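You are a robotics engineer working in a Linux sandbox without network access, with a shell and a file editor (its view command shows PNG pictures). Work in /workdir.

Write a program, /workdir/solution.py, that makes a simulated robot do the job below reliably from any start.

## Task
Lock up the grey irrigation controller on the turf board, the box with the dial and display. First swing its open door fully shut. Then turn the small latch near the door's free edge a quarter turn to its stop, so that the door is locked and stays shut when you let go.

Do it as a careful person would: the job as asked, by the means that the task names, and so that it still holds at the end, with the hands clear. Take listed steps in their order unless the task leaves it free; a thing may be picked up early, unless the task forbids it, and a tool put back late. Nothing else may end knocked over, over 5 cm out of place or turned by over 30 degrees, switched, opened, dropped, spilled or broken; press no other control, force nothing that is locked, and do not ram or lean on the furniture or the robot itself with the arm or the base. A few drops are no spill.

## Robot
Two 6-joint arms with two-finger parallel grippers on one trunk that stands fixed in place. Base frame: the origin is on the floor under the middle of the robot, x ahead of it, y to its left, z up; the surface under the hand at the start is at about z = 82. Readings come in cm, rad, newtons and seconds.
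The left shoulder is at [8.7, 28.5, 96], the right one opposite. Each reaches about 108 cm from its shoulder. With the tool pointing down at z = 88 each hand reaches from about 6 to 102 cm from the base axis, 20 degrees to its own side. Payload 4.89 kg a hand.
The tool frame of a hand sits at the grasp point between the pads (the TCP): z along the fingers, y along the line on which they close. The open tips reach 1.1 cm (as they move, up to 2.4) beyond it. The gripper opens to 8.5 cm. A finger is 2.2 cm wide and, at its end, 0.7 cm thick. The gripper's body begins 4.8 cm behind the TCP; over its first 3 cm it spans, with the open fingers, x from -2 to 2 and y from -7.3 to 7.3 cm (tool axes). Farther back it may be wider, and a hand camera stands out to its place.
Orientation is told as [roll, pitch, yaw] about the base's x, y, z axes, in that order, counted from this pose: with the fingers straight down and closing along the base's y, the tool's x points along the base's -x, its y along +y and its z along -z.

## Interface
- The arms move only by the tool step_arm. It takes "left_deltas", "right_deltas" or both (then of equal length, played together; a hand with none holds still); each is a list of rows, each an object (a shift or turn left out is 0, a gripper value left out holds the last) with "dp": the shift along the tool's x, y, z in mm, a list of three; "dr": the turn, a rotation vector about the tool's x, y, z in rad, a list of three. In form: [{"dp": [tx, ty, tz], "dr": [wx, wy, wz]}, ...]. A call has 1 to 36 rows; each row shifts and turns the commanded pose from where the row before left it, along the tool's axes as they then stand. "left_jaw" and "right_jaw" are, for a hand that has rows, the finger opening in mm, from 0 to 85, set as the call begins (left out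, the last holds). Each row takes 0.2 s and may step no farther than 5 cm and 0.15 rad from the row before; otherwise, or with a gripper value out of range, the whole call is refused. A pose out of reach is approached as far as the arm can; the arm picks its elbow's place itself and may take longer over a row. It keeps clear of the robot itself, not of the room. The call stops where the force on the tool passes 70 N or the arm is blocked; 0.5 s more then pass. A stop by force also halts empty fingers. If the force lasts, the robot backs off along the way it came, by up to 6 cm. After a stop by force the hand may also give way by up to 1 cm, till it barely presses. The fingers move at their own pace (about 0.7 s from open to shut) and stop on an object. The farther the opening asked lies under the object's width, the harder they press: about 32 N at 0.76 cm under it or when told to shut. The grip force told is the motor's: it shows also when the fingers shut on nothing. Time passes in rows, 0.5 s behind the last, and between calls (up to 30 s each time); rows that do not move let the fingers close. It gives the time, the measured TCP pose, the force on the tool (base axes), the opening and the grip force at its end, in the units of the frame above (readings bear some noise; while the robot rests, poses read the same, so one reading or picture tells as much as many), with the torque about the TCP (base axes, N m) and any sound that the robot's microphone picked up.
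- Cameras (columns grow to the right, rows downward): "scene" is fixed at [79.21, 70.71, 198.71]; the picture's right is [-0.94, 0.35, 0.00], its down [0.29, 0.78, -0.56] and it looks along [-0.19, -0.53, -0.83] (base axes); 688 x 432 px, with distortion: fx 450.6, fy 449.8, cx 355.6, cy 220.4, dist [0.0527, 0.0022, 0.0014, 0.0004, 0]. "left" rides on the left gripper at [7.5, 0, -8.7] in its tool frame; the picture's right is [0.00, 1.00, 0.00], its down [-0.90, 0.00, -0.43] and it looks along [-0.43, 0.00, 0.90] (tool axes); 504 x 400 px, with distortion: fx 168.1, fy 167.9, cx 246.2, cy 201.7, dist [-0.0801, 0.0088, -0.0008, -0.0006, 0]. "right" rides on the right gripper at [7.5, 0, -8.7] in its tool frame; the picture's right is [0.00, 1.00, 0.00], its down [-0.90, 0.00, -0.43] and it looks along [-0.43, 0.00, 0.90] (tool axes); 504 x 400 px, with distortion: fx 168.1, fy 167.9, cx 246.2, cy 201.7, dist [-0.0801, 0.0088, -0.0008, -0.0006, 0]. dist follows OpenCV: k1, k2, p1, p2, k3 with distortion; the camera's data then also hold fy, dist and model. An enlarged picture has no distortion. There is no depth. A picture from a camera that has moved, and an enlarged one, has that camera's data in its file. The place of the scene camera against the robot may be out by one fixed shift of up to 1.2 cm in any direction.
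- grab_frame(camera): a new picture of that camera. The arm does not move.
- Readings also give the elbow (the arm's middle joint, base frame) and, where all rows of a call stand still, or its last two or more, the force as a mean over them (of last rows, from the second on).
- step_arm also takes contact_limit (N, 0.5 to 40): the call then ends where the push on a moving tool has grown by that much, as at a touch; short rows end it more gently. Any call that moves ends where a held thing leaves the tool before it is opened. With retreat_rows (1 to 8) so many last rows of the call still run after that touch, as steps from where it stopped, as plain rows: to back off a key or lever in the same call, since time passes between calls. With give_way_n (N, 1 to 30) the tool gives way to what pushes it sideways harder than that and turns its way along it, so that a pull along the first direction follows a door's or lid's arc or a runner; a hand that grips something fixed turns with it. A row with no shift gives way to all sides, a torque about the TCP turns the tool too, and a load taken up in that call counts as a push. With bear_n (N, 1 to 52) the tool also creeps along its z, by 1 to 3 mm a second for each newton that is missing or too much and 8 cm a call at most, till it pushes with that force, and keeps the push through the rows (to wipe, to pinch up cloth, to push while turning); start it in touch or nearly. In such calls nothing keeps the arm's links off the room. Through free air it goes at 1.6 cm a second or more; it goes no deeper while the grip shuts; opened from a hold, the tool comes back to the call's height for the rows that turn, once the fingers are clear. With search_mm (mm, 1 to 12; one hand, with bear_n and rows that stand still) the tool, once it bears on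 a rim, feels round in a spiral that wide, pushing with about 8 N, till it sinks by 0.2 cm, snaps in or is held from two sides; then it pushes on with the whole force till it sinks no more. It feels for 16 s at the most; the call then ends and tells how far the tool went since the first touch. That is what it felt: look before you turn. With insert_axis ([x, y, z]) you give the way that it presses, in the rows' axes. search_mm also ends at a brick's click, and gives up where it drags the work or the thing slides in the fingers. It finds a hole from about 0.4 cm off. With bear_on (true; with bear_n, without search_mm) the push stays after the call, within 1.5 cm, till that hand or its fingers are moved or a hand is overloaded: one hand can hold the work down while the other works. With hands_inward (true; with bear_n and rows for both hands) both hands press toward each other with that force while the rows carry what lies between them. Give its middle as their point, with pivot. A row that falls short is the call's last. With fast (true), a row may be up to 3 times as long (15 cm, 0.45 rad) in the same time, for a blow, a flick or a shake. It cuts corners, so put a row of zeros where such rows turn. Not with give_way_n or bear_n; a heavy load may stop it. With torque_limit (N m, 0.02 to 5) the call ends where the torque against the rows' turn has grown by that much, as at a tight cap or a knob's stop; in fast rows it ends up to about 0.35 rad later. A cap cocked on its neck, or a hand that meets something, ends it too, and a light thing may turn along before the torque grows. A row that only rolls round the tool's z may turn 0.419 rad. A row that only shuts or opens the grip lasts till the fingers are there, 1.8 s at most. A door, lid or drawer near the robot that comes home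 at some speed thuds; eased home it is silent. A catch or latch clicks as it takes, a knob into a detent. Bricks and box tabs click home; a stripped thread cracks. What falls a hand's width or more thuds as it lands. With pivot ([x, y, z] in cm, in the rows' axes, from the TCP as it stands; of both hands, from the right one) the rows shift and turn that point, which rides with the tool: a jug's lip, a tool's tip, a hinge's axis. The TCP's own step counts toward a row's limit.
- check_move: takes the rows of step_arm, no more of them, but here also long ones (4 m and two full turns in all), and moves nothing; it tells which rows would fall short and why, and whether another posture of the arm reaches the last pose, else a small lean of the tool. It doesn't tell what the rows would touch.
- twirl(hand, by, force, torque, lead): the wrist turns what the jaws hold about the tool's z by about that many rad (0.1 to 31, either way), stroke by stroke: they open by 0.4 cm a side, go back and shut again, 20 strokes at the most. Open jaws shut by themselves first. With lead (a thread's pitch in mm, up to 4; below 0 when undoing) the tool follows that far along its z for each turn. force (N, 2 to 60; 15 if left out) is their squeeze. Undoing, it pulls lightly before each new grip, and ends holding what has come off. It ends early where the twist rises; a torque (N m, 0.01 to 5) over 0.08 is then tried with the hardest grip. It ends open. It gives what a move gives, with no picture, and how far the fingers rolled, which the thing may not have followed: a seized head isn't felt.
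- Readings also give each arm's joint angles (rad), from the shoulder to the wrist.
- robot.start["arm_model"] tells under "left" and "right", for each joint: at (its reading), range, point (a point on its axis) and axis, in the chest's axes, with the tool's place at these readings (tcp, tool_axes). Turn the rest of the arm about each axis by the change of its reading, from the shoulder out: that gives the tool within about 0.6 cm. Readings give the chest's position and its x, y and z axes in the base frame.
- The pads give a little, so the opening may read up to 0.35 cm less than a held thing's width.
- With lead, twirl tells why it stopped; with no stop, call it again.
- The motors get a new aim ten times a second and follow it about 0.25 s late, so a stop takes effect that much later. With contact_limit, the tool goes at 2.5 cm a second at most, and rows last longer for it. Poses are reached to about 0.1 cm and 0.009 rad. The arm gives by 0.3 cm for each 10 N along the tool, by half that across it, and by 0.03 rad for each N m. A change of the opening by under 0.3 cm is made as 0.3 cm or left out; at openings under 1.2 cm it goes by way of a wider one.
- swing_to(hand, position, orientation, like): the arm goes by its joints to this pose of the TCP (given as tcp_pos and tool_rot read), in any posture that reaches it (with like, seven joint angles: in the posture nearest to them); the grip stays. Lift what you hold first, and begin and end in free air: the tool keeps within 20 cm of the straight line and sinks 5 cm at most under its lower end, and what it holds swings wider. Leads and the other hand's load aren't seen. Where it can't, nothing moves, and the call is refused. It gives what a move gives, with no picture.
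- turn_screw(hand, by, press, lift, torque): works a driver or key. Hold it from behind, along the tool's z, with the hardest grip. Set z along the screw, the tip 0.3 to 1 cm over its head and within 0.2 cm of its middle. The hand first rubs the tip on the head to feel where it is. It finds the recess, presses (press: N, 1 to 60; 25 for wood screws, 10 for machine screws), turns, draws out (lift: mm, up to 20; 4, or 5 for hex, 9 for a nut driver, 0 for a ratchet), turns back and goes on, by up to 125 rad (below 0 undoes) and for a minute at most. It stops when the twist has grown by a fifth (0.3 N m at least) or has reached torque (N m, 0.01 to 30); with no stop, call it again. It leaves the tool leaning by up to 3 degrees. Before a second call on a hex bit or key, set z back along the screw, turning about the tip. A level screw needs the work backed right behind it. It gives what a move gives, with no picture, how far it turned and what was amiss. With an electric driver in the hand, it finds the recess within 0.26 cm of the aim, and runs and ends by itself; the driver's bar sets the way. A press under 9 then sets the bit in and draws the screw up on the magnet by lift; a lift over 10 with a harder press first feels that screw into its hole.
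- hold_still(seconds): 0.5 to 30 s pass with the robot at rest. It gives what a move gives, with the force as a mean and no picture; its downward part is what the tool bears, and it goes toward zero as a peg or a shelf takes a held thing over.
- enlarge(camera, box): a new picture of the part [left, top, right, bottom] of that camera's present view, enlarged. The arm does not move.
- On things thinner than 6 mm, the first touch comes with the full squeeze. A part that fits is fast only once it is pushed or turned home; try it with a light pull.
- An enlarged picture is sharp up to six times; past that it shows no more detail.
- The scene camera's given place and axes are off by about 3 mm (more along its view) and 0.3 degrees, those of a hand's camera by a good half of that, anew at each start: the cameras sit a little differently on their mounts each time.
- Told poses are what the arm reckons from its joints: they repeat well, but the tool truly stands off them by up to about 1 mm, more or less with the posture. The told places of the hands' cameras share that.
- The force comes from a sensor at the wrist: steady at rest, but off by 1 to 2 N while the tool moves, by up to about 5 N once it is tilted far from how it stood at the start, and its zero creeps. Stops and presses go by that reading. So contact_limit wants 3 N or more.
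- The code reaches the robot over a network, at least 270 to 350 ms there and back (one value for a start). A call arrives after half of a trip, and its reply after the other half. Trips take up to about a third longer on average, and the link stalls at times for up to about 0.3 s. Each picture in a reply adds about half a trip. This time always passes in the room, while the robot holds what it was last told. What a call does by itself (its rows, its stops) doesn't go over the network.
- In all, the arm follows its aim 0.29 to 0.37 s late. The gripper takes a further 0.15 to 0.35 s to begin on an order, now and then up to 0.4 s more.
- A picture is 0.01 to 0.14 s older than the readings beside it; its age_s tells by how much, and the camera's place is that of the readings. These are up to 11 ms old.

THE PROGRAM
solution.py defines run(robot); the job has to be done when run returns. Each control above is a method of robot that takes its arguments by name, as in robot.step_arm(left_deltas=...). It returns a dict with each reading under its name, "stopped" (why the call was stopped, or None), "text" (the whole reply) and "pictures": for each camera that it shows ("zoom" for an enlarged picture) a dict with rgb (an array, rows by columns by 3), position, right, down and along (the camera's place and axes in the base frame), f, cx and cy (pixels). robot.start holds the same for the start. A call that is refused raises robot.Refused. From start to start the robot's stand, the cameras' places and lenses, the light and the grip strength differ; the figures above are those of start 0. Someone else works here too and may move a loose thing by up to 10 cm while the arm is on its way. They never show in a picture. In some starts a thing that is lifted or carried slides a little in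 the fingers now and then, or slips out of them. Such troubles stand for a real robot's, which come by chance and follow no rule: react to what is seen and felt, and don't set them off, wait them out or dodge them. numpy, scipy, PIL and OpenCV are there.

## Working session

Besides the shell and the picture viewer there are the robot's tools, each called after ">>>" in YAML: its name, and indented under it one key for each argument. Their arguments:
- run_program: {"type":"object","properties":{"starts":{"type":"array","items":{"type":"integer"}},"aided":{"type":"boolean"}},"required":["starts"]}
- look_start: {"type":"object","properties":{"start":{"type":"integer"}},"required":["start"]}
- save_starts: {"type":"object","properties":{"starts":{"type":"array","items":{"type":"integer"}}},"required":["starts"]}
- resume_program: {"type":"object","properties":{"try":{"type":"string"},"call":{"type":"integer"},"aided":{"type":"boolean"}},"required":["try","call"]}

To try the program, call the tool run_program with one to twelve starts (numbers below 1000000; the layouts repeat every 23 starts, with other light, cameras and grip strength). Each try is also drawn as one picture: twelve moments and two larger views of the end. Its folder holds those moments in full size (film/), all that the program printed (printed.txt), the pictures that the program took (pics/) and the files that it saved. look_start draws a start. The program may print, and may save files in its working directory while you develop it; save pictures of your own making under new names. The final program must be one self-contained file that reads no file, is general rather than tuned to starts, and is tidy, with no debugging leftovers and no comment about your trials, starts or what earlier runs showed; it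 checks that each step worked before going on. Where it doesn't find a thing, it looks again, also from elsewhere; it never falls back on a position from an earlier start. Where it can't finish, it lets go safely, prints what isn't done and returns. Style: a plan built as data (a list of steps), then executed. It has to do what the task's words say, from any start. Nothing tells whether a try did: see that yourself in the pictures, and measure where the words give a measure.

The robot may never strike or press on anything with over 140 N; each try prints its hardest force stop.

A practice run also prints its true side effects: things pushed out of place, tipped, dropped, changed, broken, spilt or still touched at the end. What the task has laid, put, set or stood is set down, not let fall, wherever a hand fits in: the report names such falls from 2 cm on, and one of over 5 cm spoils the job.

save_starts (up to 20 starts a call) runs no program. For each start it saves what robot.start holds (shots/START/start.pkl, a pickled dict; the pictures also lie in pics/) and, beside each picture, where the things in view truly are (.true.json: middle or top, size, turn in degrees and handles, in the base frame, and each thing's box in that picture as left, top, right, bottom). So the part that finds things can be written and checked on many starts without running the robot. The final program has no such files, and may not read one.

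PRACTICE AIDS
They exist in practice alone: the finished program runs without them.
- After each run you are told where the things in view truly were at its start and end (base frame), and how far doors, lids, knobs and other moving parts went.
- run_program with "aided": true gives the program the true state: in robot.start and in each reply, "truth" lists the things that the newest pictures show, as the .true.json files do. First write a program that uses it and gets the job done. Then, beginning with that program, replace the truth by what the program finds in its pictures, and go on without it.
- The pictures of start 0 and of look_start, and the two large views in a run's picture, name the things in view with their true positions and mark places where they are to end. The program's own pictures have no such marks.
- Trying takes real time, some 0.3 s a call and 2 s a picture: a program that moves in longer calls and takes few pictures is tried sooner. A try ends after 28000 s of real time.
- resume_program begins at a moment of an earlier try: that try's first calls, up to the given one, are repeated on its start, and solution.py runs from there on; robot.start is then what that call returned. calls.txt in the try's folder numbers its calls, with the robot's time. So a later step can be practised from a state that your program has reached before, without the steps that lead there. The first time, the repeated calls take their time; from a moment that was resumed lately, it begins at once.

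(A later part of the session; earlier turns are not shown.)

```bash
cd /workdir && cat main.py
```

```text
"""Shut the irrigation controller's door and lock it with its quarter-turn latch.

The controller is found by matching scale drawings of its parts to the hand
cameras' pictures. The left hand pushes the door round its hinge with its shut
fingers and then turns the latch; the right hand only carries a second camera.

Lengths are in cm and angles in degrees. A place on the box or on its door is
(r, n, z): along the face from the hinge, out of the face, up from the hinge's middle.
"""
from collections import namedtuple
from dataclasses import dataclass

import cv2
import numpy as np
from scipy.optimize import minimize
from scipy.spatial.transform import Rotation

WORKER, WATCHER = "left", "right"
UP = np.array([0.0, 0.0, 1.0])

# The robot.
FINGERS_DOWN = np.diag([-1.0, 1.0, -1.0])
CAMERA_IN_TOOL = np.array([7.5, 0.0, -8.7])
TIP_REACH = 2.4
ROWS_PER_CALL = 36

# The controller's build.
DOOR_WIDTH, DOOR_HEIGHT, DOOR_FACE = 30.5, 23.0, 2.2
WIDEST_OPENING = 170.0
LATCH_R, LATCH_Z, WING_N = 27.4, -2.2, 3.5
WING_GAP = (0.25, 0.95)
QUARTER_TURN = 90.0

# How the job is done.
PUSH_R, PUSH_Z = 27.5, -7.5   # where the fingertips bear on the door, below the latch
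ORBIT_R, HOVER_N = 41.0, 7.0  # the fingertips' way round the free edge
WRAPS = (0.48, 0.37, 0.26)    # the hand's turn per degree of door opening, best first
DIP = 0.21                    # its downward lean per degree of door opening
AJAR = 12.0                   # the swing is checked here, well short of the controls
SHUT_TOLERANCE = 0.9
GRIP_STANDOFF = 0.9           # fingertips to door: clear of the latch's hub
LATCH_JAW_MM = 26
GUARD_N, SWING_N, HOME_N, HOLD_SHUT_N = 10.0, 20.0, 12.0, 7.0
TWIST_LIMITS_NM = (0.4, 0.8)
MAX_SETBACKS = 4

# Level poses close to the robot from which to search: (position, heading).
LOOKOUTS = [
    {WORKER: ((46, 30, 136), 5), WATCHER: ((45, -10, 136), 15)},
    {WORKER: ((48, 42, 142), 10), WATCHER: ((44, 12, 146), 20)},
    {WATCHER: ((44, -35, 126), 0), WORKER: ((48, 15, 146), 0)},
]
# Places (r, n, z) beside the box for the watching hand, out of the other arm's way.
WATCH_POSTS = [(56, 36, 10), (60, 26, 12), (52, 36, 22)]
# Distances of the camera from the box when it sights along the latch's axis.
LATCH_RANGES = [24.0, 30.0, 21.0]


class Setback(Exception):
    """A step did not have its intended effect."""


def require(condition, complaint):
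    if not condition:
        raise Setback(complaint)


# ---------------------------------------------------------------- geometry

def about(axis, degrees):
    return Rotation.from_euler(axis, degrees, degrees=True).as_matrix()


def pointing(heading, dip=0.0, twist=0.0):
    """Tool axes for fingers along `heading`, `dip` below level, twisted anticlockwise."""
    return about("z", heading) @ about("y", dip - 90) @ FINGERS_DOWN @ about("z", -twist)


@dataclass
class Face:
    """An upright plane through `origin` that is seen squarely along `heading`."""
    origin: np.ndarray
    heading: float

    @property
    def axes(self):
        c, s = np.cos(np.radians(self.heading)), np.sin(np.radians(self.heading))
        return np.array([[s, -c, 0.0], [-c, -s, 0.0], UP])

    def place(self, r, n, z):
        return self.origin + np.stack(np.broadcast_arrays(r, n, z), axis=-1) @ self.axes

    def local(self, point):
        return self.axes @ (point - self.origin)

    def shifted(self, r, n, z):
        return Face(self.place(r, n, z), self.heading)

    def opened(self, angle):
        return Face(self.origin, self.heading - angle)


# ---------------------------------------------------------------- drawings

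def patch(r0, r1, z0, z1):
    return lambda r, z: (r0 <= r) & (r <= r1) & (z0 <= z) & (z <= z1)


def disc(r0, z0, radius):
    return lambda r, z: np.hypot(r - r0, z - z0) <= radius


def raster(extent, cell):
    r0, r1, z0, z1 = extent
    return np.meshgrid(np.arange(r0, r1 + cell / 2, cell), np.arange(z1, z0 - cell / 2, -cell))


@dataclass
class Drawing:
    """Coloured shapes on a plain ground, lying `n` in front of a face."""
    extent: tuple
    n: float
    ground: tuple
    shapes: list

    def paint(self, cell, turned=0.0):
        r, z = raster(self.extent, cell)
        layers = []
        for dr in (-cell / 3, 0, cell / 3):
            for dz in (-cell / 3, 0, cell / 3):
                spot = (r + dr + 1j * (z + dz)) * np.exp(-1j * np.radians(turned))
                layer = np.full(r.shape + (3,), self.ground, np.float32)
                for covers, colour in self.shapes:
                    layer[covers(spot.real, spot.imag)] = colour
                layers.append(layer)
        return soften(np.mean(layers, axis=0))

    def points(self, face, cell, extent=None):
        r, z = raster(extent or self.extent, cell)
        return face.place(r, self.n, z)


PANEL = Drawing((5.0, 29.6, -10.5, 10.6), -0.4, (25, 30, 28), [
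    (patch(8.55, 29.45, 0.2, 10.15), (150, 158, 135)),     # fascia
    (patch(19.0, 29.15, 0.55, 9.85), (168, 162, 140)),     # dial plate
    (disc(24.0, 5.4, 2.0), (28, 28, 30)),                  # dial
    (patch(10.95, 16.65, 6.25, 9.25), (65, 60, 52)),       # display
    (patch(9.15, 18.45, 3.35, 5.35), (28, 48, 38)),        # key strip
    *[(disc(r, 4.35, 0.7), (170, 165, 150)) for r in (10.1, 12.5, 15.0, 17.4)],
    (patch(12.2, 15.3, 0.6, 1.6), (60, 65, 58)),           # slide switch
    (patch(17.5, 27.5, -2.45, -0.85), (160, 135, 35)),     # warning label
    (patch(22.6, 23.9, -10.0, -8.7), (75, 135, 128)),      # emblem
    (patch(24.2, 27.6, -9.7, -9.0), (90, 95, 80)),         # maker's name
])
DOOR_INSIDE = Drawing((1.6, 29.0, -9.0, 9.0), 1.9, (88, 88, 92), [
    (patch(2.3, 20.7, -6.7, 7.5), (200, 198, 202)),        # schedule sheet
    (patch(3.0, 20.1, 6.3, 6.9), (80, 78, 80)),            # its heading
    (patch(20.7, 28.1, 4.05, 7.45), (185, 183, 182)),      # rating label
    (patch(24.1, 28.0, 7.6, 8.3), (160, 158, 158)),        # serial number
])
DOOR_OUTSIDE = Drawing((17.0, 29.0, 4.0, 9.0), DOOR_FACE, (108, 108, 112), [
    (patch(25.8, 28.05, 5.3, 7.55), (95, 152, 143)),       # emblem
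    (patch(18.35, 25.0, 6.25, 7.35), (155, 152, 152)),     # maker's name
    (patch(21.65, 24.45, 5.25, 5.8), (140, 138, 140)),     # type
])
LATCH = Drawing((-1.9, 1.9, -1.9, 1.9), WING_N, (100, 100, 102), [
    (disc(0, 0, 1.06), (120, 120, 122)),                   # ring
    (disc(0, 0, 0.85), (38, 38, 38)),                      # hub
    (patch(-0.29, 0.29, -1.48, 1.48), (45, 44, 42)),       # wing
])


# ---------------------------------------------------------------- vision

def soften(image):
    return cv2.GaussianBlur(image.astype(np.float32), (0, 0), 0.9)


def project(view, points):
    """Columns and rows of base-frame points in a picture."""
    rays = points - np.asarray(view["position"])
    depth = np.maximum(rays @ view["along"], 1e-3)
    x = np.clip(rays @ view["right"] / depth, -4, 4)
    y = np.clip(rays @ view["down"] / depth, -4, 4)
    k1, k2, p1, p2, k3 = view.get("dist", np.zeros(5))
    rr = x * x + y * y
    radial = 1 + rr * (k1 + rr * (k2 + rr * k3))
    across = x * radial + 2 * p1 * x * y + p2 * (rr + 2 * x * x)
    down = y * radial + 2 * p2 * x * y + p1 * (rr + 2 * y * y)
    return view["cx"] + view["f"] * across, view["cy"] + view.get("fy", view["f"]) * down


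def sample(view, points):
    """What a picture shows at a grid of points."""
    columns, rows = (a.astype(np.float32) for a in project(view, points))
    return soften(cv2.remap(np.asarray(view["rgb"], np.uint8), columns, rows, cv2.INTER_LINEAR))


def likeness(first, second):
    a, b = ((image - image.mean(axis=(0, 1))).ravel() for image in (first, second))
    return float(a @ b / (np.linalg.norm(a) * np.linalg.norm(b) + 1e-6))


def slide(seen, extent, drawing, painted, cell):
    """Best likeness of a painted drawing within a sampled extent, and its shift (r, z)."""
    scores = cv2.matchTemplate(seen.astype(np.uint8), painted.astype(np.uint8), cv2.TM_CCOEFF_NORMED)
    _, score, _, (column, row) = cv2.minMaxLoc(scores)
    return score, extent[0] + column * cell - drawing.extent[0], extent[3] - row * cell - drawing.extent[3]


def climb(score, start, strides):
    """The top score near `start`, and the values that give it."""
    simplex = np.vstack([start, start + np.diag(strides)])
    best = minimize(lambda values: -score(*values), start, method="Nelder-Mead",
                    options={"initial_simplex": simplex, "xatol": 0.01, "maxfev": 400})
    return -best.fun, best.x


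def spot_box(view, cell=0.5):
    """Search a whole picture for the panel, over distances and headings."""
    painted = PANEL.paint(cell)
    found = []
    for heading in (-30, -15, 0, 15, 30):
        for distance in np.geomspace(28, 90, 21):
            plane = Face(np.asarray(view["position"]), heading).shifted(0, -distance, 0)
            extent = tuple(distance * np.array([-1.2, 1.2, -0.7, 0.6]))
            seen = sample(view, PANEL.points(plane, cell, extent))
            score, r, z = slide(seen, extent, PANEL, painted, cell)
            found.append((score, plane.shifted(r, 0, z)))
    return max(found, key=lambda match: match[0])


def fit_box(views, box, cell):
    """Move the box until its panel matches all the views."""
    painted = PANEL.paint(cell)

    def moved(r, n, z, turn):
        return box.shifted(r + DOOR_WIDTH / 2, n, z).opened(turn).shifted(-DOOR_WIDTH / 2, 0, 0)

    def score(*move):
        points = PANEL.points(moved(*move), cell)
        return np.mean([likeness(sample(view, points), painted) for view in views])

    top, move = climb(score, np.zeros(4), cell * np.array([2, 2, 2, 10]))
    return top, moved(*move)


def fit_door(views, box, cell=0.25):
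    """The opening at which the door's visible side best matches one of the views."""
    found = [(0.0, 0.0)]
    for drawing, side in ((DOOR_INSIDE, -1), (DOOR_OUTSIDE, 1)):
        painted = drawing.paint(cell)
        for angle in np.arange(-4.0, WIDEST_OPENING, 0.5):
            door = box.opened(angle)
            for view in views:
                eye = door.local(np.asarray(view["position"]))
                if side * (eye[1] - drawing.n) > 0.15 * np.linalg.norm(eye):
                    found.append((likeness(sample(view, drawing.points(door, cell)), painted), angle))
    return max(found)


def fit_latch(view, box, cell=0.05, reach=4.0):
    """Likeness, place (r, z) and anticlockwise turn from upright of the shut door's latch."""
    extent = (LATCH_R - reach, LATCH_R + reach, LATCH_Z - reach, LATCH_Z + reach)
    seen = sample(view, LATCH.points(box, cell, extent))
    rough = max((*slide(seen, extent, LATCH, LATCH.paint(cell, turned), cell), turned)
                for turned in range(-40, 140, 10))

    def score(r, z, turned):
        return likeness(sample(view, LATCH.points(box.shifted(r, 0, z), cell)), LATCH.paint(cell, turned))

    top, values = climb(score, np.array(rough[1:]), [cell, cell, 4.0])
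    return (top, *values)


# ---------------------------------------------------------------- robot

class Job:
    """The robot, its latest readings, and what has been found out so far."""

    def __init__(self, robot):
        self.robot = robot
        self.readings = robot.start
        self.box = None
        self.door_angle = None
        self.wrap = None
        self.latch = None
        self.wing_angle = None

    def pose(self, hand=WORKER):
        axes = Rotation.from_euler("xyz", self.readings[hand + "_tool_rot"]).as_matrix() @ FINGERS_DOWN
        return np.array(self.readings[hand + "_tcp_pos"], float), axes

    def fingertips(self):
        position, axes = self.pose()
        return position + TIP_REACH * axes[:, 2]

    def twist(self):
        """The working hand's anticlockwise turn about the box's normal."""
        r, _, z = self.box.axes @ self.pose()[1][:, 0]
        return np.degrees(np.arctan2(r, -z))

    def rows(self, poses, hand, stride, turn):
        """Rows of at most `stride` cm and `turn` rad that lead through the poses."""
        position, axes = self.pose(hand)
        rows = []
        for goal, goal_axes in poses:
            shift = goal - position
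            spin = Rotation.from_matrix(axes.T @ goal_axes).as_rotvec()
            count = int(max(np.linalg.norm(shift) / stride, np.linalg.norm(spin) / turn)) + 1
            for _ in range(count):
                rows.append({"dp": (10 * axes.T @ shift / count).tolist(), "dr": (spin / count).tolist()})
                axes = axes @ Rotation.from_rotvec(spin / count).as_matrix()
            position = goal
        return rows

    def can_reach(self, poses):
        rows = self.rows(poses, WORKER, np.inf, np.inf)
        return "fall short" not in self.robot.check_move(**{WORKER + "_deltas": rows})["text"]

    def follow(self, poses, hand=WORKER, stride=2.5, turn=0.12, **limits):
        """Go through the poses; give the reason for a stop on the way, or None."""
        rows = self.rows(poses, hand, stride, turn)
        for first in range(0, len(rows), ROWS_PER_CALL):
            self.readings = self.robot.step_arm(**{hand + "_deltas": rows[first:first + ROWS_PER_CALL]}, **limits)
            if self.readings["stopped"]:
                break
        return self.readings["stopped"]

    def move(self, poses, hand=WORKER, **manner):
        """Follow the poses and make sure that the hand arrived."""
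        stopped = self.follow(poses, hand, **manner)
        require(not stopped, f"the {hand} hand was held up: {stopped}")
        require(np.linalg.norm(self.pose(hand)[0] - poses[-1][0]) < 1.0, f"the {hand} hand fell short")

    def set_jaws(self, opening_mm):
        """Drive the working hand's fingers and give their gap."""
        self.readings = self.robot.step_arm(**{WORKER + "_deltas": [{}] * 6, WORKER + "_jaw": opening_mm})
        return self.readings[WORKER + "_finger_gap"]

    def draw_back(self, distance):
        position, axes = self.pose()
        self.move([(position - distance * axes[:, 2], axes)], stride=1.0)

    def picture(self, camera):
        return self.robot.grab_frame(camera=camera)["pictures"][camera]

    def close_up(self, camera, points, margin=12):
        """An enlarged picture that covers the points, or the plain one if they are out of view."""
        view = self.picture(camera)
        pixels = np.stack(project(view, np.reshape(points, (-1, 3))), axis=-1)
        size = np.shape(view["rgb"])[1::-1]
        low = np.clip(pixels.min(axis=0) - margin, 0, size)
        high = np.clip(pixels.max(axis=0) + margin, 0, size)
        if min(high - low) < 2 * margin:
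            return view
        return self.robot.enlarge(camera=camera, box=[int(v) for v in (*low, *high)])["pictures"]["zoom"]


def tips_at(point, axes):
    return point - TIP_REACH * axes[:, 2], axes


def arc(job, first, last, r=PUSH_R, n=DOOR_FACE, spacing=2.0):
    """Poses that carry the fingertips round the hinge, from one opening of the door to another.

    The wider the door stands, the more the hand reaches round it, leaning down so
    that the wrist's axes never line up. At the shut door it points squarely.
    """
    return [tips_at(job.box.opened(angle).place(r, n, PUSH_Z),
                    pointing(job.box.heading - job.wrap * angle, DIP * angle))
            for angle in np.linspace(first, last, int(np.ceil(abs(last - first) / spacing)) + 1)]


def at_latch(job, standoff):
    return tips_at(job.latch.place(0, DOOR_FACE + standoff, 0), pointing(job.box.heading, twist=job.wing_angle))


def sight_door(job):
    """The door's opening, seen from one watch post after another until it is plain."""
    box = job.box
    swept = [box.opened(angle).place(DOOR_WIDTH, 0, z)
             for angle in np.linspace(0, WIDEST_OPENING, 9) for z in (-DOOR_HEIGHT / 2, DOOR_HEIGHT / 2)]
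    for post in WATCH_POSTS:
        if np.linalg.norm(job.pose(WATCHER)[0] - box.place(*post)) > 1.0:
            job.move([(box.place(*post), pointing(box.heading + 25))], WATCHER)
        score, angle = fit_door([job.close_up(WATCHER, swept), job.picture(WORKER)], box)
        if score > 0.6:
            return angle
    raise Setback("the door can't be made out")


def sight_latch(job, twist):
    """The latch's (r, z, turn), seen along its axis with the hand at the given twist."""
    around = LATCH.points(job.box.shifted(LATCH_R, 0, LATCH_Z), 1.0, (-3, 3, -3, 3))
    for distance in LATCH_RANGES:
        eye = job.box.place(LATCH_R, distance, LATCH_Z)
        halfway = (job.twist() + twist) / 2  # keeps the wrist away from the ends of its range
        turns = [pointing(job.box.heading, twist=angle) for angle in (halfway, twist)]
        job.move([(eye - axes @ CAMERA_IN_TOOL, axes) for axes in turns])
        score, *latch = fit_latch(job.close_up(WORKER, around), job.box)
        if score > 0.45:
            return np.array(latch)
    raise Setback("the latch can't be made out")


# ---------------------------------------------------------------- steps

def find_controller(job):
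    for lookout in LOOKOUTS:
        for hand, (position, heading) in lookout.items():
            job.move([(np.array(position, float), pointing(heading))], hand)
        for camera in lookout:
            score, box = spot_box(job.picture(camera))
            if score < 0.6:
                continue
            views = [job.close_up(hand, PANEL.points(box, 1.0)) for hand in lookout]
            for cell in (0.4, 0.15):
                score, box = fit_box(views, box, cell)
            if score > 0.85:
                job.box = box
                return
    raise Setback("no box with a dial and a display is in sight")


def find_door(job):
    job.door_angle = sight_door(job)


def reach_behind_door(job):
    require(job.set_jaws(0) < WING_GAP[0], "the fingers don't shut")
    angle = job.door_angle
    outside = job.box.opened(angle).local(job.fingertips())[1] > HOVER_N
    for wrap in WRAPS:
        job.wrap = wrap
        if outside:
            way = arc(job, angle, angle, n=2 * HOVER_N)
        else:
            way = arc(job, angle - 15, angle, ORBIT_R, HOVER_N, spacing=10.0)
        hover = arc(job, angle, angle, n=HOVER_N)
        if job.can_reach(way + hover + arc(job, angle, 0.0, spacing=10.0)):
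            job.move(way)
            job.move(hover, stride=0.5, contact_limit=GUARD_N)
            return
    raise Setback("the door's outer side is out of reach")


def swing_door(job):
    if job.door_angle > AJAR:
        job.move(arc(job, job.door_angle, AJAR), stride=1.0, contact_limit=SWING_N)
        seen = sight_door(job)
        require(seen < AJAR + 5, f"the door still stands {seen:.0f} degrees open")
        job.door_angle = AJAR


def press_door_home(job):
    slow_from = min(job.door_angle, 3.0)
    if job.door_angle > slow_from:
        job.move(arc(job, job.door_angle, slow_from), stride=0.4, contact_limit=SWING_N)
    stopped = job.follow(arc(job, slow_from, -4.0), stride=0.12, contact_limit=HOME_N)
    require(stopped, "the door met no stop")
    proud = job.box.local(job.fingertips())[1] - DOOR_FACE
    require(abs(proud) < SHUT_TOLERANCE, f"the door stopped {proud:.1f} cm off its seat")
    job.box = job.box.shifted(0, proud, 0)  # touch tells the depth better than the cameras do
    job.draw_back(9.0)


def find_latch(job):
    """Two sightings half a turn apart, so that the camera's mounting error cancels."""
    first, second = (sight_latch(job, twist) for twist in (-QUARTER_TURN, QUARTER_TURN))
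    require(np.all(np.abs(first - second) < (1.5, 1.5, 15)), "the two sightings of the latch disagree")
    r, z, job.wing_angle = (first + second) / 2
    job.latch = job.box.shifted(r, 0, z)


def grip_latch(job):
    job.move([at_latch(job, 4.5)])
    require(job.set_jaws(LATCH_JAW_MM) > 2 * WING_GAP[1], "the fingers don't open")
    grip = at_latch(job, GRIP_STANDOFF)
    for _ in range(3):
        job.move([grip], stride=0.3, contact_limit=GUARD_N)
        if np.linalg.norm(job.pose()[0] - grip[0]) < 0.08:
            break
    gap = job.set_jaws(0)
    require(WING_GAP[0] < gap < WING_GAP[1], f"the fingers closed to {gap:.1f} cm, not on the wing")


def turn_latch(job):
    """Anticlockwise swings the hanging cam toward its keeper at the free edge."""
    for limit in TWIST_LIMITS_NM:
        for goal, pace in ((QUARTER_TURN - 10, 0.05), (QUARTER_TURN + 12, 0.015)):
            position, axes = job.pose()
            turned = axes @ about("z", min(job.twist() - goal, 0))
            stopped = job.follow([(position, turned)], turn=pace, torque_limit=limit, bear_n=HOLD_SHUT_N)
            if stopped:
                break
        require(stopped, "the latch met no stop")
        if job.twist() > QUARTER_TURN - 1.5:
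            return
    raise Setback(f"the latch sticks at {job.twist():.0f} degrees")


def let_go(job):
    """Open the fingers if they hold anything, then draw them straight back from the box."""
    if WING_GAP[0] < job.readings[WORKER + "_finger_gap"] < LATCH_JAW_MM / 10 - 0.2:
        require(job.set_jaws(LATCH_JAW_MM) > 2 * WING_GAP[1], "the fingers don't open")
    if job.box and np.hypot(*job.box.local(job.fingertips())[:2]) < ORBIT_R - 5:
        job.draw_back(8.0)


def check_locked(job):
    turned = sight_latch(job, QUARTER_TURN)[2]
    require(abs(turned - QUARTER_TURN) < 5, f"the latch stands at {turned:.0f} degrees")
    opening = sight_door(job)
    require(opening < 3, f"the door stands {opening:.0f} degrees open")


def withdraw(job):
    job.move([(job.box.place(DOOR_WIDTH / 2, 32, 4), pointing(job.box.heading))])


# ---------------------------------------------------------------- plan

Step = namedtuple("Step", "name action retry_from")

PLAN = [
    Step("find the controller", find_controller, None),
    Step("find the door", find_door, find_door),
    Step("reach behind the door", reach_behind_door, find_door),
    Step("swing the door to", swing_door, find_door),
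    Step("press the door home", press_door_home, find_door),
    Step("find the latch", find_latch, find_door),
    Step("grip the latch", grip_latch, find_door),
    Step("turn the latch to its stop", turn_latch, find_door),
    Step("let go of the latch", let_go, check_locked),
    Step("check that the door is locked", check_locked, find_door),
    Step("take the hand clear", withdraw, withdraw),
]


def attempt(name, action, job):
    try:
        action(job)
    except (Setback, job.robot.Refused) as trouble:
        print(f"Could not {name}: {trouble}.")
        return False
    return True


def run(robot):
    job = Job(robot)
    actions = [step.action for step in PLAN]
    index = setbacks = 0
    while index < len(PLAN):
        step = PLAN[index]
        if attempt(step.name, step.action, job):
            index += 1
            continue
        setbacks += 1
        clear = attempt("back away", let_go, job)
        if not clear or step.retry_from is None or setbacks > MAX_SETBACKS:
            print("Not done: " + "; ".join(left.name for left in PLAN[index:]) + ".")
            return
        index = actions.index(step.retry_from)
    print("The door is shut and its latch is turned to the stop.")
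```

```bash
cd /workdir && cat debug_tail.py && cat runs/009_start7/printed.txt && cat ed.py vis.py mont.py
```

```text
_attempt = attempt
def attempt(name, action, job):
    ok = _attempt(name, action, job)
    S = job.readings
    print('##', name, ok, 't', S['t'], 'tcp', S['left_tcp_pos'], 'F', S['left_ft_force'], 'M', S['left_moment'], 'gap', S['left_finger_gap'], S['left_grasp_force'],
          '| box', job.box and (job.box.origin.round(2).tolist(), round(float(job.box.heading), 2)), 'door', job.door_angle,
          'latch', job.latch and job.latch.place(0, WING_N, 0).round(2).tolist(), job.wing_angle and round(job.wing_angle, 1), 'twist', job.box and round(job.twist(), 1))
    return ok
def _wrap(n):
    f = globals()[n]
    def g(*a, **k):
        r = f(*a, **k); print('   ', n, [round(float(v), 3) if np.isscalar(v) else (v.origin.round(2).tolist(), round(float(v.heading), 2)) for v in r]); return r
    globals()[n] = g
for _n in ('spot_box', 'fit_box', 'fit_door', 'fit_latch'): _wrap(_n)
_run = run
class _Spy:
    def __init__(s, r): s.r = r
    def __getattr__(s, n): return getattr(s.r, n)
    def step_arm(s, **k):
        S = s.r.step_arm(**k)
        extra = [l[:110] for l in S['text'].split('\n') if not l.startswith(('left', 'right', 'chest', 't:'))]
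        print('      .', S['t'], S['left_tcp_pos'], S['left_ft_force'], S['left_moment'], extra or '')
        return S
def run(robot): _run(_Spy(robot))
      . 3.7 [46.0, 30.05, 135.94] [-1.3, -0.6, 1.1] [0.01, 0.03, 0.09] 
      . 7.5 [46.01, 30.04, 135.98] [-1.9, -0.7, 2.6] [-0.03, 0.26, 0.1] 
    spot_box [0.982, ([87.64, 26.45, 128.02], 0.0)]
    fit_box [0.982, ([87.75, 26.12, 128.08], 0.83)]
    fit_box [0.969, ([87.85, 26.11, 128.06], 0.63)]
## find the controller True t 7.5 tcp [46.01, 30.04, 135.98] F [-1.9, -0.7, 2.6] M [-0.03, 0.26, 0.1] gap 8.53 0.0 | box ([87.85, 26.11, 128.06], 0.63) door None latch None None twist 0.2
      . 14.1 [46.0, 30.05, 135.98] [-1.7, -0.8, 2.8] [-0.03, 0.32, 0.13] 
    fit_door [0.979, 141.0]
## find the door True t 14.1 tcp [46.0, 30.05, 135.98] F [-1.7, -0.8, 2.8] M [-0.03, 0.32, 0.13] gap 8.53 0.0 | box ([87.85, 26.11, 128.06], 0.63) door 141.0 latch None None twist 0.2
      . 19.6 [46.01, 30.04, 135.98] [-1.9, -0.8, 2.5] [-0.02, 0.28, 0.12] 
      . 25.1 [66.13, 64.11, 121.78] [0.3, -1.1, 0.8] [0.2, -0.03, -0.01] 
      . 31.7 [74.81, 53.77, 121.81] [0.1, -0.9, 1.9] [0.29, 0.02, 0.03] 
## reach behind the door True t 31.7 tcp [74.81, 53.77, 121.81] F [0.1, -0.9, 1.9] M [0.29, 0.02, 0.03] gap 0.0 16.3 | box ([87.85, 26.11, 128.06], 0.63) door 141.0 latch None None twist -27.6
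      . 46.8 [58.65, 24.36, 121.33] [-0.4, 0.4, 2.0] [0.18, 0.09, -0.04] 
      . 61.1 [77.84, -0.22, 120.71] [-1.7, -1.2, 1.9] [0.03, 0.18, 0.2] 
    fit_door [0.884, 11.5]
## swing the door to True t 61.1 tcp [77.84, -0.22, 120.71] F [-1.7, -1.2, 1.9] M [0.03, 0.18, 0.2] gap 0.0 16.2 | box ([87.85, 26.11, 128.06], 0.63) door 12.0 latch None None twist -0.4
      . 67.2 [82.19, -1.19, 120.62] [-1.8, -1.6, 1.9] [0.02, 0.17, 0.24] 
      . 71.8 [83.22, -1.46, 120.55] [-2.4, -1.0, 2.5] [0.02, 0.2, 0.15] ['stopped in row 18 (left hand): the force on the tool changed by as much as was asked; the commanded pose now l']
      . 74.8 [74.27, -1.6, 120.5] [-1.3, -0.5, 1.7] [0.01, 0.15, 0.08] 
## press the door home True t 74.8 tcp [74.27, -1.6, 120.5] F [-1.3, -0.5, 1.7] M [0.01, 0.15, 0.08] gap 0.0 16.1 | box ([87.52, 26.11, 128.06], 0.63) door 12.0 latch None None twist -0.1
      . 78.5 [72.55, -8.97, 125.9] [-1.3, -0.3, 1.8] [0.03, 0.16, 0.06] 
    fit_latch [0.901, 27.51, -2.258, 0.98]
      . 86.6 [72.41, 6.08, 125.86] [-1.2, 0.1, 1.7] [0.01, 0.12, -0.02] 
    fit_latch [0.905, 27.36, -2.256, -0.99]
## find the latch True t 86.6 tcp [72.41, 6.08, 125.86] F [-1.2, 0.1, 1.7] M [0.01, 0.12, -0.02] gap 0.0 16.3 | box ([87.52, 26.11, 128.06], 0.63) door 12.0 latch [84.32, -1.36, 125.8] -0.0 twist 89.9
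      . 91.9 [78.69, -1.46, 125.79] [-1.3, -0.8, 2.1] [0.03, 0.21, 0.12] 
      . 94.5 [78.68, -1.44, 125.8] [-1.4, -1.0, 2.2] [0.04, 0.21, 0.15] 
      . 98.2 [82.35, -1.44, 125.79] [-1.5, -1.0, 1.7] [0.01, 0.15, 0.16] 
      . 101.0 [82.32, -1.34, 125.77] [-2.0, 1.8, 2.3] [0.1, 0.24, 0.16] 
## grip the latch True t 101.0 tcp [82.32, -1.34, 125.77] F [-2.0, 1.8, 2.3] M [0.1, 0.24, 0.16] gap 0.61 19.2 | box ([87.52, 26.11, 128.06], 0.63) door 12.0 latch [84.32, -1.36, 125.8] -0.0 twist 0.1
      . 107.6 [82.33, -1.33, 125.77] [-7.3, 1.9, 2.6] [0.21, 0.3, 0.28] 
      . 115.2 [82.35, -1.38, 125.77] [-6.4, 2.1, 2.6] [0.56, 0.3, 0.19] 
Could not turn the latch to its stop: the latch met no stop.
## turn the latch to its stop False t 115.2 tcp [82.35, -1.38, 125.77] F [-6.4, 2.1, 2.6] M [0.56, 0.3, 0.19] gap 1.04 20.0 | box ([87.52, 26.11, 128.06], 0.63) door 12.0 latch [84.32, -1.36, 125.8] -0.0 twist 101.2
      . 118.3 [82.34, -1.38, 125.76] [-1.8, -1.2, 2.2] [0.01, 0.2, 0.16] 
      . 121.0 [74.57, -1.52, 125.79] [-1.2, -0.3, 3.0] [0.01, 0.3, 0.05] 
## back away True t 121.0 tcp [74.57, -1.52, 125.79] F [-1.2, -0.3, 3.0] M [0.01, 0.3, 0.05] gap 2.59 0.1 | box ([87.52, 26.11, 128.06], 0.63) door 12.0 latch [84.32, -1.36, 125.8] -0.0 twist 102.3
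    fit_door [0.935, -0.5]
## find the door True t 121.0 tcp [74.57, -1.52, 125.79] F [-1.2, -0.3, 3.0] M [0.01, 0.3, 0.05] gap 2.59 0.1 | box ([87.52, 26.11, 128.06], 0.63) door -0.5 latch [84.32, -1.36, 125.8] -0.0 twist 102.3
      . 125.7 [74.57, -1.52, 125.78] [-1.1, -0.4, 2.8] [0.01, 0.28, 0.06] 
      . 130.2 [71.7, -1.67, 120.51] [-1.3, -0.9, 2.1] [0.02, 0.19, 0.14] 
      . 134.0 [78.69, -1.56, 120.6] [-2.1, -1.3, 2.6] [0.02, 0.26, 0.19] 
## reach behind the door True t 134.0 tcp [78.69, -1.56, 120.6] F [-2.1, -1.3, 2.6] M [0.02, 0.26, 0.19] gap 0.0 16.3 | box ([87.52, 26.11, 128.06], 0.63) door -0.5 latch [84.32, -1.36, 125.8] -0.0 twist 0.2
## swing the door to True t 134.0 tcp [78.69, -1.56, 120.6] F [-2.1, -1.3, 2.6] M [0.02, 0.26, 0.19] gap 0.0 16.3 | box ([87.52, 26.11, 128.06], 0.63) door -0.5 latch [84.32, -1.36, 125.8] -0.0 twist 0.2
      . 142.3 [83.05, -1.54, 120.57] [-1.1, -1.8, 1.6] [0.01, 0.12, 0.27] 
      . 144.5 [83.22, -1.52, 120.58] [-3.1, -0.8, 1.9] [0.0, 0.12, 0.12] ['stopped in row 7 (left hand): the force on the tool changed by as much as was asked; the commanded pose now li']
      . 147.6 [74.25, -1.71, 120.57] [-0.9, -0.8, 2.5] [0.04, 0.23, 0.1] 
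## press the door home True t 147.6 tcp [74.25, -1.71, 120.57] F [-0.9, -0.8, 2.5] M [0.04, 0.23, 0.1] gap 0.0 16.5 | box ([87.52, 26.11, 128.06], 0.63) door -0.5 latch [84.32, -1.36, 125.8] -0.0 twist -0.1
      . 151.4 [72.65, -8.96, 125.85] [-1.0, -0.5, 2.4] [0.0, 0.24, 0.11] 
    fit_latch [0.588, 27.498, -2.249, 89.526]
      . 159.5 [72.43, 6.02, 125.76] [-1.3, -0.9, 2.0] [0.03, 0.19, 0.14] 
    fit_latch [0.631, 27.382, -2.284, 90.444]
## find the latch True t 159.5 tcp [72.43, 6.02, 125.76] F [-1.3, -0.9, 2.0] M [0.03, 0.19, 0.14] gap 0.0 15.9 | box ([87.52, 26.11, 128.06], 0.63) door -0.5 latch [84.32, -1.37, 125.79] 90.0 twist 90.5
      . 162.7 [78.66, -1.48, 125.79] [-1.3, -1.7, 1.9] [0.04, 0.18, 0.26] 
      . 165.7 [78.67, -1.46, 125.79] [-1.1, -1.7, 2.0] [0.04, 0.21, 0.26] 
      . 169.4 [82.36, -1.4, 125.77] [-1.3, -0.5, 2.1] [0.03, 0.19, 0.06] 
      . 172.3 [82.36, -1.4, 125.78] [-1.2, -0.8, 2.5] [0.03, 0.2, 0.09] 
## grip the latch True t 172.3 tcp [82.36, -1.4, 125.78] F [-1.2, -0.8, 2.5] M [0.03, 0.2, 0.09] gap 0.61 18.9 | box ([87.52, 26.11, 128.06], 0.63) door -0.5 latch [84.32, -1.37, 125.79] 90.0 twist 89.9
      . 173.5 [82.36, -1.4, 125.78] [-4.9, -1.2, 2.1] [0.01, 0.18, 0.13] 
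      . 175.0 [82.36, -1.41, 125.78] [-2.4, 0.2, 2.7] [0.14, 0.24, -0.02] ['stopped in row 4 (left hand): the torque grew by the amount asked; the commanded pose is now the measured one']
## turn the latch to its stop True t 175.0 tcp [82.36, -1.41, 125.78] F [-2.4, 0.2, 2.7] M [0.14, 0.24, -0.02] gap 0.61 20.0 | box ([87.52, 26.11, 128.06], 0.63) door -0.5 latch [84.32, -1.37, 125.79] 90.0 twist 90.2
      . 177.6 [82.36, -1.4, 125.78] [-2.2, 0.0, 2.3] [0.01, 0.22, 0.0] 
      . 180.3 [74.37, -1.49, 125.8] [-1.6, -1.4, 1.4] [0.04, 0.09, 0.21] 
## let go of the latch True t 180.3 tcp [74.37, -1.49, 125.8] F [-1.6, -1.4, 1.4] M [0.04, 0.09, 0.21] gap 2.59 0.0 | box ([87.52, 26.11, 128.06], 0.63) door -0.5 latch [84.32, -1.37, 125.79] 90.0 twist 90.2
      . 182.3 [72.5, 6.05, 125.85] [-1.6, -1.8, 1.9] [0.03, 0.16, 0.24] 
    fit_latch [0.639, 27.343, -2.266, 90.45]
    fit_door [0.932, -0.5]
## check that the door is locked True t 182.3 tcp [72.5, 6.05, 125.85] F [-1.6, -1.8, 1.9] M [0.03, 0.16, 0.24] gap 2.59 0.1 | box ([87.52, 26.11, 128.06], 0.63) door -0.5 latch [84.32, -1.37, 125.79] 90.0 twist 90.2
      . 189.6 [55.62, 10.58, 132.06] [-1.4, -1.1, 1.9] [0.04, 0.14, 0.17] 
## take the hand clear True t 189.6 tcp [55.62, 10.58, 132.06] F [-1.4, -1.1, 1.9] M [0.04, 0.14, 0.17] gap 2.59 0.1 | box ([87.52, 26.11, 128.06], 0.63) door -0.5 latch [84.32, -1.37, 125.79] 90.0 twist 0.0
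The door is shut and its latch is turned to the stop.
class Ed:
    def __enter__(s): s.s=open('main.py').read(); return s.rep
    def rep(s,a,b):
        assert s.s.count(a)==1,(s.s.count(a),a)
        s.s=s.s.replace(a,b)
    def __exit__(s,t,*a):
        if t is None: open('main.py','w').write(s.s)
import json,numpy as np,cv2
from PIL import Image
def load(f):
    c=json.load(open(f+'.json'));c={k:(np.array(v) if isinstance(v,list) else v) for k,v in c.items()};c['rgb']=np.array(Image.open(f+'.png').convert('RGB'));return c
def proj(c,P):
    d=P-c['position'];z=d@c['along'];return c['cx']+c['f']*(d@c['right'])/z,c['cy']+c['f']*(d@c['down'])/z
def rect(c,H,a,n,r0,r1,z0,z1,s,grid=1):
    u=np.array([-np.sin(np.radians(a)),-np.cos(np.radians(a)),0]);N=np.array([u[1],-u[0],0])
    r,z=np.meshgrid(np.arange(r0,r1,1/s),np.arange(z1,z0,-1/s))
    P=np.array(H)+r[...,None]*u+n*N+z[...,None]*np.array([0,0,1.])
    x,y=proj(c,P);im=cv2.remap(c['rgb'],x.astype('f4'),y.astype('f4'),cv2.INTER_CUBIC)
    if grid:
        for k in range(int(np.ceil(r0)),int(r1)+1):
            X=int((k-r0)*s);cv2.line(im,(X,0),(X,8),(255,0,0));cv2.putText(im,str(k),(X-6,22),0,.4,(255,80,80))
            for j in range(int(np.ceil(z0)),int(z1)+1): cv2.circle(im,(X,int((z1-j)*s)),1,(255,0,0),-1)
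        for j in range(int(np.ceil(z0)),int(z1)+1): cv2.putText(im,str(j),(2,int((z1-j)*s)+4),0,.4,(255,80,80))
    return im
if __name__=='__main__':
    H=(87.6,26,128);P='runs/003_start1/pics/'
    A,Bq,C=load(P+'008_zoom'),load(P+'012_zoom'),load(P+'005_zoom')
    def ncc(a,b): return cv2.matchTemplate(a,b,cv2.TM_CCOEFF_NORMED)[0,0]
    for nm,a,w,X in [('panel',0,(8,20,1,10),A),('label',0,(17,29,-3,0),A),('sheet',140.3,(3,20,-7,7),C)]:
        ns=np.arange(-2,3.5,.05);s=[ncc(rect(X,H,a,n,*w,10,0),rect(Bq,H,a,n,*w,10,0)) for n in ns];print(nm,ns[np.argmax(s)],max(s))
    Image.fromarray(rect(A,H,0,-.35,-2,32,-13,13,45)).save('pics/a.png')
    Image.fromarray(rect(Bq,H,140.3,1.9,-2,33,-13,13,45)).save('pics/b.png')
    P='runs/005_start1/pics/'
    Image.fromarray(np.vstack([np.hstack([rect(load(P+f),H,0,n,25,30,-4.5,.5,100) for f in ('083_zoom','089_zoom','133_zoom')]) for n in (2.35,4.2)])).save('pics/c.png')
import sys
from PIL import Image
# mont.py out cols scale files (suffix :r rotates by 180)
out,cols,sc=sys.argv[1],int(sys.argv[2]),float(sys.argv[3])
I=[]
for f in sys.argv[4:]:
    i=Image.open(f.split(':')[0]).convert('RGB')
    if f.endswith(':r'): i=i.rotate(180)
    I.append(i.resize((int(i.width*sc),int(i.height*sc)),Image.LANCZOS))
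w=max(i.width for i in I);h=max(i.height for i in I)
W=Image.new('RGB',(w*cols,h*((len(I)+cols-1)//cols)))
for k,i in enumerate(I): W.paste(i,(w*(k%cols),h*(k//cols)))
W.save(out)
```

```bash
cd /workdir && for d in runs/008_* runs/009_*; do echo $d; grep -A3 "## grip the latch" $d/printed.txt | cut -c1-170; done
```

```text
runs/008_start0
## grip the latch True t 101.6 tcp [82.25, 3.6, 125.83] F [-0.4, -2.2, -0.6] M [-0.07, 0.04, -0.2] gap 0.6 31.9 | box ([87.39, 31.18, 127.85], 0.77) door 12.0 latch [84.2
      . 109.0 [82.27, 3.63, 125.8] [-0.7, -2.1, -0.9] [0.16, -0.05, -0.39] 
      . 112.9 [82.28, 3.64, 125.79] [-0.1, -0.6, -0.4] [0.17, -0.01, -0.09] ['stopped in row 16 (left hand): the torque grew by the amount asked; the commanded pose is no
## turn the latch to its stop True t 112.9 tcp [82.28, 3.64, 125.79] F [-0.1, -0.6, -0.4] M [0.17, -0.01, -0.09] gap 0.6 32.1 | box ([87.39, 31.18, 127.85], 0.77) door 12
runs/008_start1
## grip the latch True t 99.6 tcp [82.18, -1.44, 125.84] F [-1.4, 0.0, 0.4] M [0.04, 0.12, 0.12] gap 0.59 33.5 | box ([87.61, 25.92, 128.09], 0.22) door 12.0 latch [84.22
      . 106.2 [82.18, -1.44, 125.84] [-0.7, -1.3, 0.0] [0.14, -0.14, 0.19] 
      . 109.9 [82.18, -1.44, 125.84] [-0.7, -1.3, -0.2] [0.19, -0.1, 0.15] ['stopped in row 15 (left hand): the torque grew by the amount asked; the commanded pose is now
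## turn the latch to its stop True t 109.9 tcp [82.18, -1.44, 125.84] F [-0.7, -1.3, -0.2] M [0.19, -0.1, 0.15] gap 0.59 33.8 | box ([87.61, 25.92, 128.09], 0.22) door 12
runs/008_start2
## grip the latch True t 138.5 tcp [87.21, 3.56, 125.77] F [0.6, -3.3, 2.5] M [-0.04, 0.45, 0.19] gap 0.59 43.9 | box ([92.79, 31.05, 127.99], -0.1) door 4.0 latch [89.24
      . 145.1 [87.12, 3.64, 125.72] [-0.2, -1.2, 2.6] [0.11, 0.3, 0.48] 
      . 148.9 [87.16, 3.63, 125.71] [0.7, -1.2, 2.8] [0.05, 0.52, 0.24] ['stopped in row 15 (left hand): the torque grew by the amount asked; the commanded pose is now th
## turn the latch to its stop True t 148.9 tcp [87.16, 3.63, 125.71] F [0.7, -1.2, 2.8] M [0.05, 0.52, 0.24] gap 0.59 44.0 | box ([92.79, 31.05, 127.99], -0.1) door 4.0 l
runs/009_start10
## grip the latch True t 103.0 tcp [82.3, -1.31, 125.84] F [-1.5, 2.5, -2.4] M [0.09, -0.4, 0.35] gap 0.6 25.8 | box ([87.66, 25.98, 127.88], 0.23) door 12.0 latch [84.27
      . 109.6 [82.32, -1.29, 125.82] [-7.1, 5.2, -2.6] [0.17, -0.25, 0.3] 
      . 113.5 [82.32, -1.3, 125.82] [0.2, -0.4, -2.6] [0.17, -0.35, 0.27] ['stopped in row 16 (left hand): the torque grew by the amount asked; the commanded pose is now 
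## turn the latch to its stop True t 113.5 tcp [82.32, -1.3, 125.82] F [0.2, -0.4, -2.6] M [0.17, -0.35, 0.27] gap 0.6 25.8 | box ([87.66, 25.98, 127.88], 0.23) door 12.0
runs/009_start3
## grip the latch True t 99.8 tcp [82.29, 3.73, 125.83] F [-0.2, 0.4, -1.6] M [-0.03, -0.31, 0.4] gap 0.61 20.0 | box ([87.85, 30.89, 128.01], -0.11) door 12.0 latch [84.
      . 106.3 [82.32, 3.69, 125.86] [-6.0, 0.4, -1.9] [0.11, -0.27, 0.28] 
      . 112.3 [82.31, 3.67, 125.88] [-1.3, -2.0, -1.7] [0.38, -0.27, 0.22] ['stopped in row 22 (left hand): the torque grew by the amount asked; the commanded pose is now
## turn the latch to its stop True t 112.3 tcp [82.31, 3.67, 125.88] F [-1.3, -2.0, -1.7] M [0.38, -0.27, 0.22] gap 0.79 20.7 | box ([87.85, 30.89, 128.01], -0.11) door 1
runs/009_start4
## grip the latch True t 101.5 tcp [82.28, -1.4, 125.82] F [4.3, -3.5, 2.8] M [-0.05, 0.31, 0.55] gap 0.59 33.5 | box ([87.99, 25.85, 127.97], -0.53) door 12.0 latch [84.
      . 108.1 [82.29, -1.41, 125.83] [-6.6, 0.1, 3.0] [0.04, 0.46, 0.46] 
      . 112.0 [82.3, -1.41, 125.83] [3.4, -3.1, 3.0] [0.07, 0.39, 0.45] ['stopped in row 16 (left hand): the torque grew by the amount asked; the commanded pose is now th
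## turn the latch to its stop True t 112.0 tcp [82.3, -1.41, 125.83] F [3.4, -3.1, 3.0] M [0.07, 0.39, 0.45] gap 0.59 33.4 | box ([87.99, 25.85, 127.97], -0.53) door 12.0
runs/009_start5
## grip the latch True t 101.1 tcp [87.39, 3.83, 125.89] F [0.5, 0.3, 2.3] M [-0.16, 0.26, 0.51] gap 0.59 32.6 | box ([92.79, 31.0, 128.08], 0.19) door 12.0 latch [89.38,
      . 107.7 [87.4, 3.85, 125.88] [-7.3, 1.4, 2.2] [0.09, 0.34, 0.62] 
      . 111.7 [87.4, 3.84, 125.88] [0.3, -2.7, 2.2] [0.16, 0.21, 0.57] ['stopped in row 16 (left hand): the torque grew by the amount asked; the commanded pose is now the
## turn the latch to its stop True t 111.7 tcp [87.4, 3.84, 125.88] F [0.3, -2.7, 2.2] M [0.16, 0.21, 0.57] gap 0.59 32.0 | box ([92.79, 31.0, 128.08], 0.19) door 12.0 la
runs/009_start6
## grip the latch True t 97.3 tcp [82.28, 3.66, 125.81] F [1.3, -4.2, 0.2] M [0.06, -0.07, 0.25] gap 0.6 35.8 | box ([87.38, 31.0, 127.94], 0.83) door 12.0 latch [84.28, 
      . 103.9 [82.29, 3.64, 125.88] [-7.3, -3.3, -0.6] [0.11, -0.1, 0.31] 
      . 107.8 [82.29, 3.64, 125.88] [0.8, -2.8, 0.0] [0.12, -0.01, 0.33] ['stopped in row 16 (left hand): the torque grew by the amount asked; the commanded pose is now t
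## turn the latch to its stop True t 107.8 tcp [82.29, 3.64, 125.88] F [0.8, -2.8, 0.0] M [0.12, -0.01, 0.33] gap 0.6 35.6 | box ([87.38, 31.0, 127.94], 0.83) door 12.0 l
runs/009_start7
## grip the latch True t 101.0 tcp [82.32, -1.34, 125.77] F [-2.0, 1.8, 2.3] M [0.1, 0.24, 0.16] gap 0.61 19.2 | box ([87.52, 26.11, 128.06], 0.63) door 12.0 latch [84.32
      . 107.6 [82.33, -1.33, 125.77] [-7.3, 1.9, 2.6] [0.21, 0.3, 0.28] 
      . 115.2 [82.35, -1.38, 125.77] [-6.4, 2.1, 2.6] [0.56, 0.3, 0.19] 
Could not turn the latch to its stop: the latch met no stop.
--
## grip the latch True t 172.3 tcp [82.36, -1.4, 125.78] F [-1.2, -0.8, 2.5] M [0.03, 0.2, 0.09] gap 0.61 18.9 | box ([87.52, 26.11, 128.06], 0.63) door -0.5 latch [84.32
      . 173.5 [82.36, -1.4, 125.78] [-4.9, -1.2, 2.1] [0.01, 0.18, 0.13] 
      . 175.0 [82.36, -1.41, 125.78] [-2.4, 0.2, 2.7] [0.14, 0.24, -0.02] ['stopped in row 4 (left hand): the torque grew by the amount asked; the commanded pose is now t
## turn the latch to its stop True t 175.0 tcp [82.36, -1.41, 125.78] F [-2.4, 0.2, 2.7] M [0.14, 0.24, -0.02] gap 0.61 20.0 | box ([87.52, 26.11, 128.06], 0.63) door -0.
runs/009_start8
## grip the latch True t 102.0 tcp [87.24, 3.6, 125.76] F [0.5, 1.2, -5.0] M [0.11, -0.83, -0.02] gap 0.6 30.2 | box ([92.88, 30.79, 128.21], -0.27) door 12.0 latch [89.2
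      . 108.6 [87.25, 3.52, 125.82] [-7.7, 1.8, -4.5] [0.14, -0.55, 0.22] 
      . 112.5 [87.25, 3.52, 125.84] [0.9, 0.7, -4.8] [0.17, -0.6, -0.17] ['stopped in row 15 (left hand): the torque grew by the amount asked; the commanded pose is now t
## turn the latch to its stop True t 112.5 tcp [87.25, 3.52, 125.84] F [0.9, 0.7, -4.8] M [0.17, -0.6, -0.17] gap 0.6 30.6 | box ([92.88, 30.79, 128.21], -0.27) door 12.0
runs/009_start9
## grip the latch True t 103.1 tcp [82.33, 3.66, 125.91] F [-1.5, 0.9, 2.5] M [-0.1, 0.25, -0.29] gap 0.61 37.9 | box ([87.82, 30.95, 128.22], -0.05) door 12.0 latch [84.
      . 109.7 [82.34, 3.65, 125.9] [-6.9, 2.7, 3.0] [0.03, 0.41, -0.39] 
      . 113.6 [82.34, 3.65, 125.9] [-2.0, 2.2, 3.1] [0.04, 0.37, -0.45] ['stopped in row 16 (left hand): the torque grew by the amount asked; the commanded pose is now th
## turn the latch to its stop True t 113.6 tcp [82.34, 3.65, 125.9] F [-2.0, 2.2, 3.1] M [0.04, 0.37, -0.45] gap 0.61 37.3 | box ([87.82, 30.95, 128.22], -0.05) door 12.0
```

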